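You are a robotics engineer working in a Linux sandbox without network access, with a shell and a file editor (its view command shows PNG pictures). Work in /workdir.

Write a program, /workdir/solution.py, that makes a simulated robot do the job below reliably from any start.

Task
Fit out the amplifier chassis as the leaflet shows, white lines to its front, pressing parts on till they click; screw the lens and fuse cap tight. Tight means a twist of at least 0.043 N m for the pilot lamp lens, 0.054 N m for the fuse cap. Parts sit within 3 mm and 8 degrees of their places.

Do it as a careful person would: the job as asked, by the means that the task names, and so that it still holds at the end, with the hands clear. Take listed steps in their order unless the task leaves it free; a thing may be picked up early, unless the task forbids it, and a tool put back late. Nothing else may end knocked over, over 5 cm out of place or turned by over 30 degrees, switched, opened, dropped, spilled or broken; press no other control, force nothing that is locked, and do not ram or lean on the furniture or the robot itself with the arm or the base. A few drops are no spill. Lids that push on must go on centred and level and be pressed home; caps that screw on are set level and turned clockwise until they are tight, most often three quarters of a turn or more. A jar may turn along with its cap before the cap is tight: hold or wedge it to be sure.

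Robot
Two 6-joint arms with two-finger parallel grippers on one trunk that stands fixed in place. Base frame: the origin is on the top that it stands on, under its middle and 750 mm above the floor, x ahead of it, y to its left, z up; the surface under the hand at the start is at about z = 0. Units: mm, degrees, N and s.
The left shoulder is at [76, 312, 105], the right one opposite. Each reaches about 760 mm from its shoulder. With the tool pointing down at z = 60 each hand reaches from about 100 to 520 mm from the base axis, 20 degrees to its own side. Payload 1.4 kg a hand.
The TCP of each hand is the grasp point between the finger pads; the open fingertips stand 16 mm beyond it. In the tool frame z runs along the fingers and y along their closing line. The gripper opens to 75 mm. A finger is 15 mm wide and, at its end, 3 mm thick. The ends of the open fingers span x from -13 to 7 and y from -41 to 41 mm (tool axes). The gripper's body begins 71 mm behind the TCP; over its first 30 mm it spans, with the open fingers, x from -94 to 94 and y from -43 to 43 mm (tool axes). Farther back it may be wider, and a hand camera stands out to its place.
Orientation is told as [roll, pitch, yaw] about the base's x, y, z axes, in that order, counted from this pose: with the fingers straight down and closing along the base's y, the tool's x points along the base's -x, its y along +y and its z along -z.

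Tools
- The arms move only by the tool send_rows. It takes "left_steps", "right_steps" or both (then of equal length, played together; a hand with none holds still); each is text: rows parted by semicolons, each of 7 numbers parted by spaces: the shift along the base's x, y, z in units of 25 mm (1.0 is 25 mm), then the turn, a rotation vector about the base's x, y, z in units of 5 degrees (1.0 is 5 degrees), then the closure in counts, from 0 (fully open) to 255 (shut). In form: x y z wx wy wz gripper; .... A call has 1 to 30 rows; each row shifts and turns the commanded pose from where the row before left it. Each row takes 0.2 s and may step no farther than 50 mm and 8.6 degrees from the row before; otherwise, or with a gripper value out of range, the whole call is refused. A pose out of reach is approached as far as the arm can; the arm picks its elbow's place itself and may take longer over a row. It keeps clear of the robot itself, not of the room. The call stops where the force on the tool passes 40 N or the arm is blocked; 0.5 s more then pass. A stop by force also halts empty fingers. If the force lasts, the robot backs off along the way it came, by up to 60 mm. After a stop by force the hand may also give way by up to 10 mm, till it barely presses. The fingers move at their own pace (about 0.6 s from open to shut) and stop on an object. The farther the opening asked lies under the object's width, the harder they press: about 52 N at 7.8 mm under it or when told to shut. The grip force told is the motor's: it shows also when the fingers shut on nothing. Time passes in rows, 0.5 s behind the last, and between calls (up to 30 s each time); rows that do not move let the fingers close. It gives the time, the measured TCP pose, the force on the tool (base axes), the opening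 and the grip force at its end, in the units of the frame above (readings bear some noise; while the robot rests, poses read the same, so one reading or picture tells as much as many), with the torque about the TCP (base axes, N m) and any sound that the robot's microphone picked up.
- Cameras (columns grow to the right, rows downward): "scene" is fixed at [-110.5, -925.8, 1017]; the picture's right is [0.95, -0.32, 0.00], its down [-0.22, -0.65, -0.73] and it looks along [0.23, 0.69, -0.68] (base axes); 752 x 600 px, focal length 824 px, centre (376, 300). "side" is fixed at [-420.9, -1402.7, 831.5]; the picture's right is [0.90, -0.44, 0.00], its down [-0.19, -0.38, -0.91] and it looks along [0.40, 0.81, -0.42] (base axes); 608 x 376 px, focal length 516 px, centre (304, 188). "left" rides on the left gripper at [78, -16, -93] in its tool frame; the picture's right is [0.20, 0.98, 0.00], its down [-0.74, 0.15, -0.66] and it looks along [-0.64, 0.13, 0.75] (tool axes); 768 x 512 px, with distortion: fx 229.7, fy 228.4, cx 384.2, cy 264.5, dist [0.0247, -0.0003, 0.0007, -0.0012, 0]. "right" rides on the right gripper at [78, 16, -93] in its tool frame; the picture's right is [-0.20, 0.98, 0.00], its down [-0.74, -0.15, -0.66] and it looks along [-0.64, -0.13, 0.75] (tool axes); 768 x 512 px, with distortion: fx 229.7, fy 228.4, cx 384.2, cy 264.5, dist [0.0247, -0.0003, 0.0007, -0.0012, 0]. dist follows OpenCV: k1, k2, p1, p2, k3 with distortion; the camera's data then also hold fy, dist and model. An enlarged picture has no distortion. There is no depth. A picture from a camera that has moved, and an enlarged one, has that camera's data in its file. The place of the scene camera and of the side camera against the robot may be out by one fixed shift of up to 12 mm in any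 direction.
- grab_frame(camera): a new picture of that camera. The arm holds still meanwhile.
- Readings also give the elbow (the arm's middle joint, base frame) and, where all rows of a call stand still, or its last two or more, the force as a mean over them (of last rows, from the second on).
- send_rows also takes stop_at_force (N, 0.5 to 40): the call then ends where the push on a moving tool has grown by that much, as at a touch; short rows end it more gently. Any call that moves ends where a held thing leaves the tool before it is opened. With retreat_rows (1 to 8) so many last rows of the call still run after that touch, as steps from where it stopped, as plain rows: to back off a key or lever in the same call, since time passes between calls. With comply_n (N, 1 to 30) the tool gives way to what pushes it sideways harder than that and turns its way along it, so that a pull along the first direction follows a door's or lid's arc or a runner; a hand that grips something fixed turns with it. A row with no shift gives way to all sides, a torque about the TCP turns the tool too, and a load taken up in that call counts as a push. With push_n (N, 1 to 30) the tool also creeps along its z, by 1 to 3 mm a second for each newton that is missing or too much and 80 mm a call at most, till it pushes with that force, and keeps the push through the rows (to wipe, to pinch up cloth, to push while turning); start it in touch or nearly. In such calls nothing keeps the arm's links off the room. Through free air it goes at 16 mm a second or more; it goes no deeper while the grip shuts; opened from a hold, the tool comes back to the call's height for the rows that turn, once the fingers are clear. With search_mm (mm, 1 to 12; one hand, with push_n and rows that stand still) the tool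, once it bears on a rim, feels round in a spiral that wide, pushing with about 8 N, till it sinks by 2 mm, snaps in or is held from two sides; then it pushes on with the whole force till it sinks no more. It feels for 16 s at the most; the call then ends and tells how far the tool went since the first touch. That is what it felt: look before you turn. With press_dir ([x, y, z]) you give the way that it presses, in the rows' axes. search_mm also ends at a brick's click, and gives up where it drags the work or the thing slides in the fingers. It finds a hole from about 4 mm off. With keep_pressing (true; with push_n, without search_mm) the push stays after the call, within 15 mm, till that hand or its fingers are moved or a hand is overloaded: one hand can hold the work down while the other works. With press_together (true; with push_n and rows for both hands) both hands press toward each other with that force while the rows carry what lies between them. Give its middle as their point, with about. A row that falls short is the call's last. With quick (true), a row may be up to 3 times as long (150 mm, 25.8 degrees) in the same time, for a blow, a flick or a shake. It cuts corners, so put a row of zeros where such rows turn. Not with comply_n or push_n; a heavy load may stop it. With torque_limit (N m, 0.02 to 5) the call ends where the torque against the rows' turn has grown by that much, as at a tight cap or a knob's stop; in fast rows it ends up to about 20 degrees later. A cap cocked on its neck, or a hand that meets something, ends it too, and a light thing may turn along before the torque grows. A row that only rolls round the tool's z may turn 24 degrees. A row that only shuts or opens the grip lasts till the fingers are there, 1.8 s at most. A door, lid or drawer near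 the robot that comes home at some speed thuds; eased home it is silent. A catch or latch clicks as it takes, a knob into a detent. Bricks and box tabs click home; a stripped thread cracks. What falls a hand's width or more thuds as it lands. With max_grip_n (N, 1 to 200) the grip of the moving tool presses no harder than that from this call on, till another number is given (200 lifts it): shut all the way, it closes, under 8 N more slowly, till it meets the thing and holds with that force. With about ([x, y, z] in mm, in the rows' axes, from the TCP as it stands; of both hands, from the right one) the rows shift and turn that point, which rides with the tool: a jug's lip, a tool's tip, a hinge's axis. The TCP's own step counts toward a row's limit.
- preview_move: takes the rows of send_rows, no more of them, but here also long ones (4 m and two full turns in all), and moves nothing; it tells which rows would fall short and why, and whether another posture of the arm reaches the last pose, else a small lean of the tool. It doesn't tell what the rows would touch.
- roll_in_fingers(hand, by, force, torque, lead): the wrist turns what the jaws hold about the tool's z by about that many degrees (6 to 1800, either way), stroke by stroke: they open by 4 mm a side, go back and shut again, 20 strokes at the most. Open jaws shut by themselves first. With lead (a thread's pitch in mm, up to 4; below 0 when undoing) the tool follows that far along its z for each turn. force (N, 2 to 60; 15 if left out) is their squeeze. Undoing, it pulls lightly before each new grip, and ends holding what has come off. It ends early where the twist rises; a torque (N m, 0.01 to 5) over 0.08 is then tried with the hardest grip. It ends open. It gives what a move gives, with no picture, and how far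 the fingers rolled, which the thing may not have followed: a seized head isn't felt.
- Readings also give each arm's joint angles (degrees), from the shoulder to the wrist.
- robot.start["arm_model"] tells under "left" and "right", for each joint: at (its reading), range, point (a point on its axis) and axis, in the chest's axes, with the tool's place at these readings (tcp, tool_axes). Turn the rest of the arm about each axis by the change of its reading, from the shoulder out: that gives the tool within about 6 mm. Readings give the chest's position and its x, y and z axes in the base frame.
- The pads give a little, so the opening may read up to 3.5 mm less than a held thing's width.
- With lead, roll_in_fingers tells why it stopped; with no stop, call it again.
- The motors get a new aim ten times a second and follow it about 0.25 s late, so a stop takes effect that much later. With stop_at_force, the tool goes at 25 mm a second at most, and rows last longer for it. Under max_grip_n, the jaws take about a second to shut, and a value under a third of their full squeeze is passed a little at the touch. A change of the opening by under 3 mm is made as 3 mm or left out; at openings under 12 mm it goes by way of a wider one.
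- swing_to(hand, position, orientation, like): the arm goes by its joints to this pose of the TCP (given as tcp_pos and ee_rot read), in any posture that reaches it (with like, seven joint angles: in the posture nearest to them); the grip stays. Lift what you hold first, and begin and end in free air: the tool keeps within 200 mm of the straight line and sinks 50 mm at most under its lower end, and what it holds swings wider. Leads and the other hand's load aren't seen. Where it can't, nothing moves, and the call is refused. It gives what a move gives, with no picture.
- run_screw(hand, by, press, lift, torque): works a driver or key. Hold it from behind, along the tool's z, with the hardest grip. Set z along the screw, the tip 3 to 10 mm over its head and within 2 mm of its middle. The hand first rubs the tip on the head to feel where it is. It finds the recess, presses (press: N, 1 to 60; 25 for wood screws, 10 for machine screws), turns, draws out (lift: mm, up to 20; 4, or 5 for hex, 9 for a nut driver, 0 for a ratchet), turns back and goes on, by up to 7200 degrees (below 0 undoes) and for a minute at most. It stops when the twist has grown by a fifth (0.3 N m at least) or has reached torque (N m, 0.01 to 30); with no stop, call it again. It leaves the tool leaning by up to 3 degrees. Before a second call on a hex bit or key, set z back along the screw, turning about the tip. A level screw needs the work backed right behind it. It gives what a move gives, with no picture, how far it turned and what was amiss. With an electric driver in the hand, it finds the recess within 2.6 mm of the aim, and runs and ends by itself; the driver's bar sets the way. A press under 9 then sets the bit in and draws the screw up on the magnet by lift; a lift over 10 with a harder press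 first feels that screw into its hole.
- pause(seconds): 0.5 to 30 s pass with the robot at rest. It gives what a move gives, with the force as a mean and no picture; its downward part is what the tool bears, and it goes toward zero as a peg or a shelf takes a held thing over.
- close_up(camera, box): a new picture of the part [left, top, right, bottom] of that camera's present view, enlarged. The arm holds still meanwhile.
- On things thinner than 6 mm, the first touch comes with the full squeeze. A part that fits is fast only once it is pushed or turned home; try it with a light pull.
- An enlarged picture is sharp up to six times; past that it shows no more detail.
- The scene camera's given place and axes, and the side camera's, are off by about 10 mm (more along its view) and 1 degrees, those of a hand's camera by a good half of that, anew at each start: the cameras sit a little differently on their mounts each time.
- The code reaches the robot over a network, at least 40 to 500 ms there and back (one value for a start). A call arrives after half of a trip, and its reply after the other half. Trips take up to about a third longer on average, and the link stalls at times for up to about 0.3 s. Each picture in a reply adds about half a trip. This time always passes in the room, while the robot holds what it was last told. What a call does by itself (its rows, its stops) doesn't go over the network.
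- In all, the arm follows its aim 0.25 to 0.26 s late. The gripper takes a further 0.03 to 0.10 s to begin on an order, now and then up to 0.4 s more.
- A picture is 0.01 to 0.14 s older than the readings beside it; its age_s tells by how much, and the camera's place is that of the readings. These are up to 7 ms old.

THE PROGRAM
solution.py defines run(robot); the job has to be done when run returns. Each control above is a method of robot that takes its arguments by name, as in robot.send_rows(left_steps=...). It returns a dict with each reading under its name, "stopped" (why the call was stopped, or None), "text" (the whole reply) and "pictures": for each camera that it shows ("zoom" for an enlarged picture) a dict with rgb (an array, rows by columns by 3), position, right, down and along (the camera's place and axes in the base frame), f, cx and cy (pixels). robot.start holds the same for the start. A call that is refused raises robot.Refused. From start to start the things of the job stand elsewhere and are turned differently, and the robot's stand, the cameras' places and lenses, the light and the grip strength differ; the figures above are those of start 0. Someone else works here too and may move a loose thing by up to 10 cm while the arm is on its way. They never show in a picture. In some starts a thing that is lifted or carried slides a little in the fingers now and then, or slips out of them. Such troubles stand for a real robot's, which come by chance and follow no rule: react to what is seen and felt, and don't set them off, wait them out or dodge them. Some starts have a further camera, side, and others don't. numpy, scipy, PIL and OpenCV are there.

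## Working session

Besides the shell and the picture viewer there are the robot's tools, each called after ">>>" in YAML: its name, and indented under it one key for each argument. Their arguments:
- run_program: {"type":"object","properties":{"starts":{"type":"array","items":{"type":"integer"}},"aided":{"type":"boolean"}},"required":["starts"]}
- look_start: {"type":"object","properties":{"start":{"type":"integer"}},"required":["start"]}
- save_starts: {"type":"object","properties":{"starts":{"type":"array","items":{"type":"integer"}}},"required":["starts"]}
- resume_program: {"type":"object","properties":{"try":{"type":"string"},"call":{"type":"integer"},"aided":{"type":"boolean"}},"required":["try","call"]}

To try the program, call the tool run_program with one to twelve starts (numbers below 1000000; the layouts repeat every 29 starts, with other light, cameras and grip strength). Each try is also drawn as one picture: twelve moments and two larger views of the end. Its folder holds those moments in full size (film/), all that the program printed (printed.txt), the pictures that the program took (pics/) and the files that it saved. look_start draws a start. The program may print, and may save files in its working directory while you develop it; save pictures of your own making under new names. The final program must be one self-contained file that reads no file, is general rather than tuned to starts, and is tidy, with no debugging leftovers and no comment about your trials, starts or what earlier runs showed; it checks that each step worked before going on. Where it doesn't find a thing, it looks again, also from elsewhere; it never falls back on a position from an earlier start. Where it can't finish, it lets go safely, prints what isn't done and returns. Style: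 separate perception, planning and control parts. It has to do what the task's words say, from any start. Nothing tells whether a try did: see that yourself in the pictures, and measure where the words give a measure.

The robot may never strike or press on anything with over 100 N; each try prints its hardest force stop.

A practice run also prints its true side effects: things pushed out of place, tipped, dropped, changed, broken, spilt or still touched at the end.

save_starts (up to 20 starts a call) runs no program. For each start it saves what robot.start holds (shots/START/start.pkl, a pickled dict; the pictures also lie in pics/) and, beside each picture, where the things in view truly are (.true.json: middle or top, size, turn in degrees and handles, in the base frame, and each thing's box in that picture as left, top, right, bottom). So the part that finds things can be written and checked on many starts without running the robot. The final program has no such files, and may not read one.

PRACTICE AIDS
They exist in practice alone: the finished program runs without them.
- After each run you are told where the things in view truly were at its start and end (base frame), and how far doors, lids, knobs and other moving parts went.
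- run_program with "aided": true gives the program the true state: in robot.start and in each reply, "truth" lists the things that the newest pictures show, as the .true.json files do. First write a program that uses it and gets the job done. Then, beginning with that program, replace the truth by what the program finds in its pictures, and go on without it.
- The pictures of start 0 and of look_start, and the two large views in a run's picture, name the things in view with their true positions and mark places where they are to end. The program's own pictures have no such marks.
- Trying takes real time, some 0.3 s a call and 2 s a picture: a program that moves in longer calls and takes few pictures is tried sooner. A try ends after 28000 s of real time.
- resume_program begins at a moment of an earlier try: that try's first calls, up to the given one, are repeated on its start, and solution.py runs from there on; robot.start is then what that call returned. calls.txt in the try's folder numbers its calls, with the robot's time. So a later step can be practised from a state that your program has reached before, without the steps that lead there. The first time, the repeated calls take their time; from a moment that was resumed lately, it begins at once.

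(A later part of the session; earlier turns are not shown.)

```bash
cd /workdir && grep -h -i "heard" runs/*/log.txt | cut -c1-420 | sort | uniq -c | sort -rn | head -12; grep -h -o "stopped[^|]*" runs/*/log.txt | cut -c1-200 | sort | uniq -c | sort -rn | head; grep -h -i -E "refus|short|clear of" runs/*/log.txt | cut -c1-400 | head; cat runs/023_start17/log.txt | cut -c1-220 | tail -70; ls runs/023_start17
```

```text
      1    > 82 send_rows {'push_n': 25} heard: snap
      1    > 78 send_rows {'push_n': 25, 'search_mm': 4} left joints allow a turn about the tool's z of: [60.0, -180.0] | the left tool went since the first touch: [0.6, 0.3, -11.8] | heard: snap | stopped in row 5 (left hand): it sank and bears again, or is held from two sides; the commanded pose is now the measured one
      1    > 153 send_rows {'push_n': 25} heard: snap
      1    > 115 send_rows {'push_n': 25, 'search_mm': 4} left joints allow a turn about the tool's z of: [200.0, -40.0] | the left tool went since the first touch: [-0.5, -0.4, -12.3] | heard: snap | stopped in row 5 (left hand): it sank and bears again, or is held from two sides; the commanded pose is now the measured one
      8 stopped in row 2 (right hand): the torque grew by the amount asked; the commanded pose is now the measured one []
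      6 stopped in row 5 (left hand): it sank and bears again, or is held from two sides; the commanded pose is now the measured one
      5 stopped in row 5 (right hand): the torque grew by the amount asked; the commanded pose is now the measured one []
      4 stopped in row 2 (right hand): the torque grew by the amount asked; the commanded pose is now the measured one
      3 stopped: the jaws are shut, and hold nothing
      3 stopped: the grip shut on nothing
      2 stopped: the twist at the wrist rose to the torque asked for
      1 stopped in row 3 (right hand): the torque grew by the amount asked; the commanded pose is now the measured one []
   > 77 send_rows {'push_n': 2} right hand out of reach, approached as far as the arm can: row 5 (row 5: joint 4 at its end (1 is at the shoulder); short by 0.0 mm and 4.0 degrees)
   > 79 send_rows {'push_n': 2} right hand out of reach, approached as far as the arm can: row 1 (row 1: joint 4 at its end (1 is at the shoulder); short by 0.0 mm and 3.0 degrees)
   > 81 send_rows {'push_n': 2} right hand out of reach, approached as far as the arm can: row 1 (row 1: joint 4 at its end (1 is at the shoulder); short by 0.0 mm and 3.0 degrees)
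   > 83 send_rows {'push_n': 2} right hand out of reach, approached as far as the arm can: row 1 (row 1: joint 4 at its end (1 is at the shoulder); short by 0.0 mm and 3.0 degrees)
   > 86 send_rows {} right hand out of reach, approached as far as the arm can: row 1 (row 1: joint 4 at its end (1 is at the shoulder); short by 11.0 mm and 0.0 degrees)
   > 165 send_rows {'push_n': 2} left hand out of reach, approached as far as the arm can: row 11 (row 11: joint 6 at its end (1 is at the shoulder); short by 0.0 mm and 0.0 degrees)
   > 167 send_rows {'push_n': 25} left hand out of reach, approached as far as the arm can: row 8 (row 8: joint 6 at its end (1 is at the shoulder); short by 0.0 mm and 0.0 degrees)
   > 169 send_rows {'push_n': 8} left hand out of reach, approached as far as the arm can: row 1 (row 1: joint 6 at its end (1 is at the shoulder); short by 1.0 mm and 2.0 degrees)
  s2 120 Mz 0.02 F [-0.9 -1.8 -1.4] gap 18.1 g 15.2 z 86.1  []
  s2 160 Mz 0.04 F [-0.9 -1.4  0.8] gap 18.1 g 15.7 z 85.8  []
stroke2        t141 p [-60.8 -93.2  85.8] rv [ 0.5 -0.  20.7] F [-0.9 -1.4  0.8] M [-0.09 -0.06  0.04] gap 18.1 g 15.7 
      foot [-60.8 -93.   60.3] roll 38
  snap stroke2 believed [-60.9 -93.   67.8] line 51 tilt 0.6 true [-59.3 -95.   69. ] yaw -171.0 tilt 0
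open           t142 p [-60.6 -93.3  85.8] rv [ 0.5 -0.1 20.5] F [-0.   0.2  0.5] M [-0.01 -0.04 -0.01] gap 27.0 g 0.0 
regrip         t154 p [-59.4 -95.9  85.7] rv [   0.2   -0.3 -179.7] F [-0.1  0.1  0.4] M [-0.01  0.01 -0.02] gap 17.8 g 14.5 
checkpoint s2 106
  s3 40 Mz 0.03 F [0.2 1.  0.8] gap 17.8 g 13.5 z 85.6  []
  s3 80 Mz 0.02 F [-0.7  1.   0.3] gap 17.8 g 14.2 z 85.5  []
  s3 120 Mz 0.02 F [0.9 2.3 1.5] gap 17.6 g 13.4 z 85.2  []
  s3 160 Mz 0.03 F [-0.5  0.4  1.4] gap 17.6 g 13.4 z 84.9  []
stroke3        t160 p [-60.7 -93.2  84.9] rv [ 0.4  0.6 20.7] F [-0.5  0.4  1.4] M [0.01 0.04 0.03] gap 17.6 g 13.4 
      foot [-61.  -93.1  59.3] roll 38
  snap stroke3 believed [-61.  -93.1  66.8] line 51 tilt 0.1 true [-59.3 -95.   68. ] yaw 26.0 tilt 0
open           t162 p [-60.  -93.5  84.9] rv [ 0.3  0.6 20.7] F [-0.4 -0.4 -0.2] M [ 0.03  0.02 -0.01] gap 26.6 g 0.0 
regrip         t174 p [-59.1 -95.4  84.8] rv [   0.2   -0.1 -179.8] F [-0.3 -0.2  0.2] M [0.03 0.01 0.  ] gap 18.1 g 14.7 
checkpoint s3 120
  s4 40 Mz 0.02 F [-0.1  1.6  1.2] gap 18.1 g 15.4 z 84.7  []
  s4 80 Mz 0.02 F [-1.1  1.5  0.1] gap 18.1 g 15.2 z 84.4  []
  s4 120 Mz 0.05 F [-2.1 -3.2 -2.2] gap 18.1 g 15.1 z 84.2  []
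  s4 160 Mz 0.04 F [0.4 1.4 1.8] gap 18.1 g 14.0 z 83.8  []
stroke4        t180 p [-61.2 -93.4  83.8] rv [ 0.4  0.3 20.7] F [0.4 1.4 1.8] M [-0.01  0.01  0.04] gap 18.1 g 14.0 
      foot [-61.3 -93.3  58.3] roll 38
  snap stroke4 believed [-61.4 -93.3  65.8] line 51 tilt 0.2 true [-59.3 -95.   68. ] yaw -132.0 tilt 0
open           t182 p [-60.9 -94.   83.8] rv [ 0.2  0.2 20.4] F [0.5 0.9 0.3] M [0.06 0.02 0.01] gap 27.0 g 0.2 
regrip         t194 p [-59.2 -95.5  84.2] rv [  -0.1    0.2 -179.9] F [-0.7  0.2 -0. ] M [-0.01  0.01 -0.03] gap 17.9 g 15.0 
checkpoint s4 134
  s5 40 Mz 0.03 F [-0.7 -0.6 -0.5] gap 17.9 g 14.5 z 84.4  []
  s5 80 Mz 0.02 F [0.6 1.1 1.9] gap 17.9 g 14.8 z 84.1  []
  s5 120 Mz 0.0 F [-1.2 -2.7 -0.3] gap 17.9 g 14.6 z 84.0  []
  s5 160 Mz 0.01 F [-1.3 -1.6 -0.5] gap 17.9 g 13.6 z 83.8  []
stroke5        t200 p [-60.6 -93.   83.8] rv [-0.4  0.7 20.5] F [-1.3 -1.6 -0.5] M [0.05 0.   0.01] gap 17.9 g 13.6 
      foot [-60.9 -93.2  58.2] roll 38
  snap stroke5 believed [-60.9 -93.1  65.7] line 50 tilt 0.8 true [-59.3 -95.   67. ] yaw 67.0 tilt 0
open           t201 p [-60.1 -93.   83.2] rv [-0.3  0.7 20.4] F [0.3 0.9 0.3] M [ 0.04 -0.01  0.03] gap 26.9 g 0.0 
regrip         t211 p [-58.5 -95.6  83.1] rv [   0.4   -0.3 -180. ] F [-0.1 -0.3  0.4] M [-0.02  0.05  0.01] gap 17.9 g 14.4 
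checkpoint s5 145
  s6 40 Mz 0.0 F [-0.3 -0.5 -3.6] gap 17.8 g 14.1 z 82.8  []
  s6 80 Mz 0.06 F [-0.8 -1.1  0.3] gap 17.8 g 13.6 z 82.6  []
  s6 120 Mz 0.01 F [-1.7 -0.3  0.7] gap 17.8 g 13.0 z 82.2  []
  s6 160 Mz 0.12 F [-0.9  0.5 -0.3] gap 17.8 g 13.0 z 82.2  []
stroke6        t218 p [-61.3 -93.7  82.2] rv [ 0.4  0.5 21. ] F [-0.9  0.5 -0.3] M [-0.02  0.01  0.12] gap 17.8 g 13.0 
      foot [-61.6 -93.5  56.6] roll 37
  snap stroke6 believed [-61.6 -93.5  64.1] line 51 tilt 0.1 true [-59.3 -95.   67. ] yaw -87.0 tilt 0
open           t219 p [-60.9 -94.6  82.4] rv [ 0.3  0.6 20.9] F [-0.   0.1 -0.3] M [ 0.   -0.01  0.04] gap 26.6 g 0.0 
regrip         t230 p [-58.8 -95.8  82.9] rv [ -0.3   0.8 179.9] F [-0.5 -0.   0.2] M [ 0.04 -0.05 -0.04] gap 18.2 g 12.9 
checkpoint s6 158
  s7 40 Mz -0.06 F [-0.3  1.   0.8] gap 17.8 g 10.3 z 82.4 stopped in row 5 (right hand): the torque grew by the amount asked; the commanded pose is now the measured one []
  s7 80 Mz -0.03 F [ 0.9  0.2 -0.9] gap 17.8 g 10.1 z 82.5 stopped in row 2 (right hand): the torque grew by the amount asked; the commanded pose is now the measured one []
  s7 120 Mz -0.04 F [ 0.5  0.4 -0.5] gap 17.9 g 11.1 z 82.7 stopped in row 2 (right hand): the torque grew by the amount asked; the commanded pose is now the measured one []
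  s7 160 Mz -0.1 F [1.2 0.3 1. ] gap 18.2 g 12.5 z 82.5 stopped in row 2 (right hand): the torque grew by the amount asked; the commanded pose is now the measured one []
stroke7        t236 p [-60.7 -95.7  82.5] rv [ -0.2   0.7 141.6] F [1.2 0.3 1. ] M [-0.02 -0.01 -0.1 ] gap 18.2 g 12.5 stopped in row 2 (right hand): the torque grew by the amount asked; the commanded pose is now the mea
      foot [-60.7 -96.   57. ] roll -72
  snap stroke7 believed [-60.7 -96.   64.5] line 172 tilt 0.2 true [-59.3 -95.   67. ] yaw -97.0 tilt 0
open           t237 p [-60.5 -95.5  82.5] rv [ -0.2   0.7 141.9] F [ 0.2  0.3 -0.1] M [-0.01 -0.02 -0.01] gap 27.0 g 0.1 
regrip         t246 p [-59.1 -95.4  81.8] rv [  -0.4   -0.3 -179.8] F [-0.1  0.1  0.1] M [ 0.02 -0.03  0.04] gap 17.9 g 14.8 
checkpoint s7 172
  s8 40 Mz -0.1 F [1.9 1.  1. ] gap 18.2 g 16.3 z 81.9 stopped in row 3 (right hand): the torque grew by the amount asked; the commanded pose is now the measured one []
  s8 80 Mz -0.08 F [0.5 0.5 0.5] gap 17.8 g 13.1 z 81.6 stopped in row 5 (right hand): the torque grew by the amount asked; the commanded pose is now the measured one []
  s8 120 Mz -0.07 F [1.  1.7 1. ] gap 17.8 g 12.2 z 81.6 stopped in row 2 (right hand): the torque grew by the amount asked; the commanded pose is now the measured one []
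  s8 160 Mz -0.02 F [0.1 0.8 1. ] gap 17.8 g 13.1 z 81.6 stopped in row 2 (right hand): the torque grew by the amount asked; the commanded pose is now the measured one []
stroke8        t251 p [-60.7 -95.6  81.6] rv [  0.3  -0.1 146.8] F [0.1 0.8 1. ] M [ 0.02  0.   -0.02] gap 17.8 g 13.1 stopped in row 2 (right hand): the torque grew by the amount asked; the commanded pose is now the mea
      foot [-60.8 -95.6  56. ] roll -77
  snap stroke8 believed [-60.8 -95.7  63.5] line 177 tilt 0.9 true [-59.3 -95.   67. ] yaw -99.0 tilt 0
open           t252 p [-60.8 -95.6  81.6] rv [  0.3  -0.1 146.8] F [ 0.2 -0.4 -0.1] M [-0.01 -0.02 -0.03] gap 26.7 g 0.1 
regrip         t261 p [-59.2 -95.5  81.7] rv [  0.1   0.3 179.9] F [ 0.2 -0.9 -0.1] M [ 0.05  0.   -0.03] gap 17.8 g 14.8 
checkpoint s8 186
opened         t262 p [-59.  -95.2  81.8] rv [  0.1   0.3 180. ] F [-0.3 -0.7 -0.3] M [-0.01  0.03 -0.02] gap 31.8 g 0.1 
  snap after believed [-59.2 -95.6  63.6] line -150 tilt 0.6 true [-59.3 -95.   67. ] yaw -99.0 tilt 0
calls.txt
ck_cal.pkl
ck_on.pkl
ck_s0.pkl
ck_s1.pkl
ck_s2.pkl
ck_s3.pkl
ck_s4.pkl
ck_s5.pkl
ck_s6.pkl
ck_s7.pkl
ck_s8.pkl
data.pkl
film
film.png
log.txt
pics
printed.txt
solution.py
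```

```bash
cd /workdir && cat runs/023_start46/log.txt | cut -c1-200 | grep -E "^  s[0-9]|regrip|range|spiral|push2" | tail -70; head -5 runs/023_start46/calls.txt; tail -5 runs/023_start104/log.txt | cut -c1-600
```

```text
spiral         t108 p [ -61.4 -161.9   97.8] rv [-0.6  0.1 50.2] F [ 0.  -0.3  3.2] M [ 0.06  0.   -0.01] gap 5.0 g 60.3 
  snap spiral believed [ -59.6 -160.3   76.8] line 101 tilt 0.6 true [ -59.3 -160.    77. ] yaw -169.0 tilt 1
range 180 -60
push2          t157 p [ -58.3 -159.5  105.2] rv [   0.7    0.7 -179.7] F [0.1 0.3 2.2] M [-0.04 -0.02  0.03] gap 19.9 g 14.6 
  snap push2 believed [ -58.9 -159.3   91.2] line -129 tilt 0.7 true [ -58.3 -159.    92. ] yaw -39.0 tilt 0
spiral         t164 p [ -57.4 -160.   105.2] rv [   1.5    1.4 -179.5] F [-0.8 -0.6  2.1] M [-0.02  0.06 -0.02] gap 19.9 g 14.8 
  snap spiral believed [ -57.9 -159.6   91.2] line -129 tilt 1.4 true [ -58.3 -159.    92. ] yaw -39.0 tilt 1
  s0 40 Mz 0.03 F [-1.3 -1.7  1.2] gap 19.9 g 14.6 z 105.2  []
  s0 80 Mz 0.03 F [-0.1 -2.5 -1.8] gap 20.2 g 15.2 z 101.1  []
  s0 120 Mz 0.04 F [1.  1.2 1.1] gap 19.9 g 15.3 z 100.9  []
  s0 160 Mz 0.0 F [0.7 0.9 1.5] gap 19.9 g 15.5 z 100.8  []
  s0 200 Mz 0.02 F [2.2 0.4 1.8] gap 20.2 g 14.9 z 100.5  []
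  s0 240 Mz -0.01 F [-1.1  0.3  1.9] gap 20.2 g 14.9 z 100.1  []
regrip         t189 p [ -58.5 -160.   100.7] rv [ -0.3   0.  179.7] F [-0.2 -0.2 -0.2] M [-0.02  0.    0.  ] gap 20.4 g 12.2 
  s1 40 Mz 0.03 F [-0.2  0.5 -0.9] gap 20.4 g 12.7 z 100.5  []
  s1 80 Mz 0.03 F [-1.4 -0.7  0.1] gap 20.4 g 11.8 z 100.2  []
  s1 120 Mz 0.0 F [-1.7 -0.5 -0.1] gap 20.4 g 12.1 z 99.8  []
  s1 160 Mz 0.04 F [-1.1 -1.4 -1.3] gap 20.4 g 11.9 z 99.7  []
  s1 200 Mz 0.04 F [ 0.9  0.3 -0.6] gap 20.4 g 11.8 z 99.5  []
  s1 240 Mz -0.01 F [0.2 0.3 1.6] gap 20.4 g 11.8 z 99.2  []
regrip         t215 p [ -59.  -160.    99.1] rv [  -0.1   -0.  -180. ] F [-0.2  0.1 -0.1] M [0.01 0.   0.  ] gap 20.4 g 11.5 
  s2 40 Mz 0.02 F [-0.7 -2.7 -0.9] gap 20.4 g 11.6 z 98.8  []
  s2 80 Mz 0.02 F [-0.9  0.8  0.1] gap 20.4 g 11.5 z 98.6  []
  s2 120 Mz 0.02 F [-1.4 -0.2 -0.6] gap 20.4 g 11.8 z 98.2  []
  s2 160 Mz 0.04 F [ 0.1 -1.2  0.7] gap 20.4 g 11.6 z 98.0  []
  s2 200 Mz 0.02 F [-0.3  0.2  0.3] gap 20.4 g 11.8 z 97.8  []
  s2 240 Mz 0.03 F [-2.2 -0.4  0.5] gap 20.4 g 11.4 z 97.3  []
regrip         t237 p [ -59.7 -160.2   96.7] rv [  -0.3   -0.2 -179.8] F [ 0.  -0.2  0.5] M [ 0.05 -0.01  0.02] gap 20.2 g 10.3 
  s3 40 Mz 0.02 F [-0.5 -2.1  0. ] gap 20.2 g 9.7 z 96.8  []
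  s3 80 Mz 0.02 F [-0.8 -1.2  0.5] gap 20.2 g 9.8 z 96.2  []
  s3 120 Mz 0.0 F [-0.4 -0.2 -0.4] gap 20.2 g 10.0 z 96.3  []
  s3 160 Mz 0.01 F [ 0.2 -1.7 -0.4] gap 20.2 g 9.3 z 95.8  []
  s3 200 Mz 0.0 F [-0.7 -0.3  0.4] gap 20.2 g 9.8 z 95.8  []
  s3 240 Mz 0.01 F [0.1 0.7 1.7] gap 20.2 g 9.5 z 95.5  []
regrip         t261 p [ -58.6 -160.1   95.3] rv [ -0.1  -0.8 179.8] F [0.1 0.5 0.2] M [-0.1   0.    0.03] gap 20.4 g 11.7 
  s4 40 Mz 0.02 F [-0.2 -1.1 -1.6] gap 20.4 g 11.8 z 95.1  []
  s4 80 Mz 0.03 F [-0.1 -1.2 -2.2] gap 20.4 g 11.8 z 94.9  []
  s4 120 Mz 0.01 F [ 0.5  1.  -0.1] gap 20.4 g 11.1 z 94.5  []
  s4 160 Mz -0.01 F [-0.5  2.7 -0.8] gap 20.4 g 11.5 z 94.6  []
  s4 200 Mz 0.0 F [-0.6 -1.5 -2.2] gap 20.4 g 10.8 z 94.3  []
  s4 240 Mz 0.02 F [-1.6 -0.3 -0.6] gap 20.4 g 11.6 z 94.1  []
regrip         t287 p [ -58.  -159.4   94.1] rv [ -0.3   0.2 179.7] F [-0.1 -0.3  0.1] M [ 0.06 -0.02  0.  ] gap 20.4 g 12.1 
  s5 40 Mz 0.03 F [-1.4 -2.1 -0.3] gap 20.4 g 11.7 z 94.0  []
  s5 80 Mz 0.0 F [-2.9 -2.9 -0.2] gap 20.4 g 12.4 z 93.7  []
  s5 120 Mz 0.01 F [-1.   0.2 -1. ] gap 20.4 g 11.6 z 93.4  []
  s5 160 Mz -0.01 F [0.5 1.2 0.4] gap 20.4 g 11.4 z 93.3  []
  s5 200 Mz 0.0 F [-1.4 -0.3 -0.3] gap 20.4 g 11.7 z 92.9  []
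  s5 240 Mz 0.0 F [-0.7  1.7 -0.6] gap 20.4 g 12.2 z 92.8  []
regrip         t317 p [ -68.3 -157.    77.4] rv [  -5.3    0.2 -179. ] F [ 1.2 -6.6 -1.1] M [-0.06 -0.03 -0.03] gap 19.9 g 14.9 
  s6 40 Mz 0.04 F [ 3.1 -6.7 -1.3] gap 19.6 g 14.1 z 77.4  []
  s6 80 Mz 0.03 F [1.7 2.3 2.7] gap 20.4 g 17.2 z 79.3 stopped in row 5 (right hand): the torque grew by the amount asked; the commanded pose is now the measured one []
  s6 120 Mz 0.06 F [ 3.1 -1.4  0.4] gap 20.7 g 17.7 z 79.1  []
  s6 160 Mz 0.06 F [ 1.8 -0.8  0.5] gap 20.7 g 17.6 z 79.3 stopped in row 5 (right hand): the torque grew by the amount asked; the commanded pose is now the measured one []
  s6 200 Mz 0.03 F [-0.4 -0.7  0.3] gap 20.7 g 17.6 z 79.3 stopped in row 2 (right hand): the torque grew by the amount asked; the commanded pose is now the measured one []
  s6 240 Mz 0.01 F [ 0.3 -1.1  0.3] gap 20.4 g 17.1 z 79.4 stopped in row 2 (right hand): the torque grew by the amount asked; the commanded pose is now the measured one []
regrip         t338 p [ -59.1 -159.5   77.7] rv [  -0.3   -0.2 -179.9] F [-0.4 -0.5  0.4] M [0.   0.   0.02] gap 20.2 g 10.2 
  s7 40 Mz 0.06 F [ 0.1  0.2 -0.6] gap 20.2 g 10.0 z 77.4  []
  s7 80 Mz 0.03 F [-1.1 -0.5  0.1] gap 20.2 g 9.8 z 77.2  []
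  s7 120 Mz 0.04 F [-1.7 -1.3 -0.2] gap 20.2 g 9.9 z 76.9  []
  s7 160 Mz 0.12 F [-0.3  0.7 -0.1] gap 20.2 g 9.8 z 76.7  []
  s7 200 Mz -0.03 F [-0.5  0.8  0.3] gap 19.9 g 17.3 z 77.0 stopped in row 5 (right hand): the torque grew by the amount asked; the commanded pose is now the measured one []
  s7 240 Mz 0.02 F [0.5 1.5 0.4] gap 19.9 g 15.1 z 77.0 stopped in row 2 (right hand): the torque grew by the amount asked; the commanded pose is now the measured one []
    R.follow([R.q,R.model.joints(shifted(B,16*EZ))]); R.follow([R.q,R.model.joints(shifted(home,16*EZ))]); R.glide(home,5); R.settle(home); R.set_gap(0,max_grip_n=15); state(R,'regrip')
1 1.6 s send_rows
2 3.8 s send_rows
3 5.2 s send_rows
4 5.2 s grab_frame
5 10.3 s send_rows
push25         t235 p [-79.   10.   72.2] rv [ -8.8  -0.5 173.2] F [-6.9  3.6 24.2] M [ 0.09  0.22 -0.03] gap 0.0 g 42.5 
      foot [-77.1 -36.7  30.1] roll 117
  snap push25 believed [-78.1 -36.7  39.1] line -110 tilt 6.0 true [-38.3 -20.   68. ] yaw 10.0 tilt 0
opened         t236 p [-79.9  -6.2  74. ] rv [ -8.7   5.5 172.1] F [-8.4  0.6 23.8] M [0.51 0.15 0.16] gap 36.9 g 0.1 
  snap after believed [-78.1 -36.7  39.1] line -110 tilt 6.0 true [-38.3 -20.   68. ] yaw 10.0 tilt 0
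```

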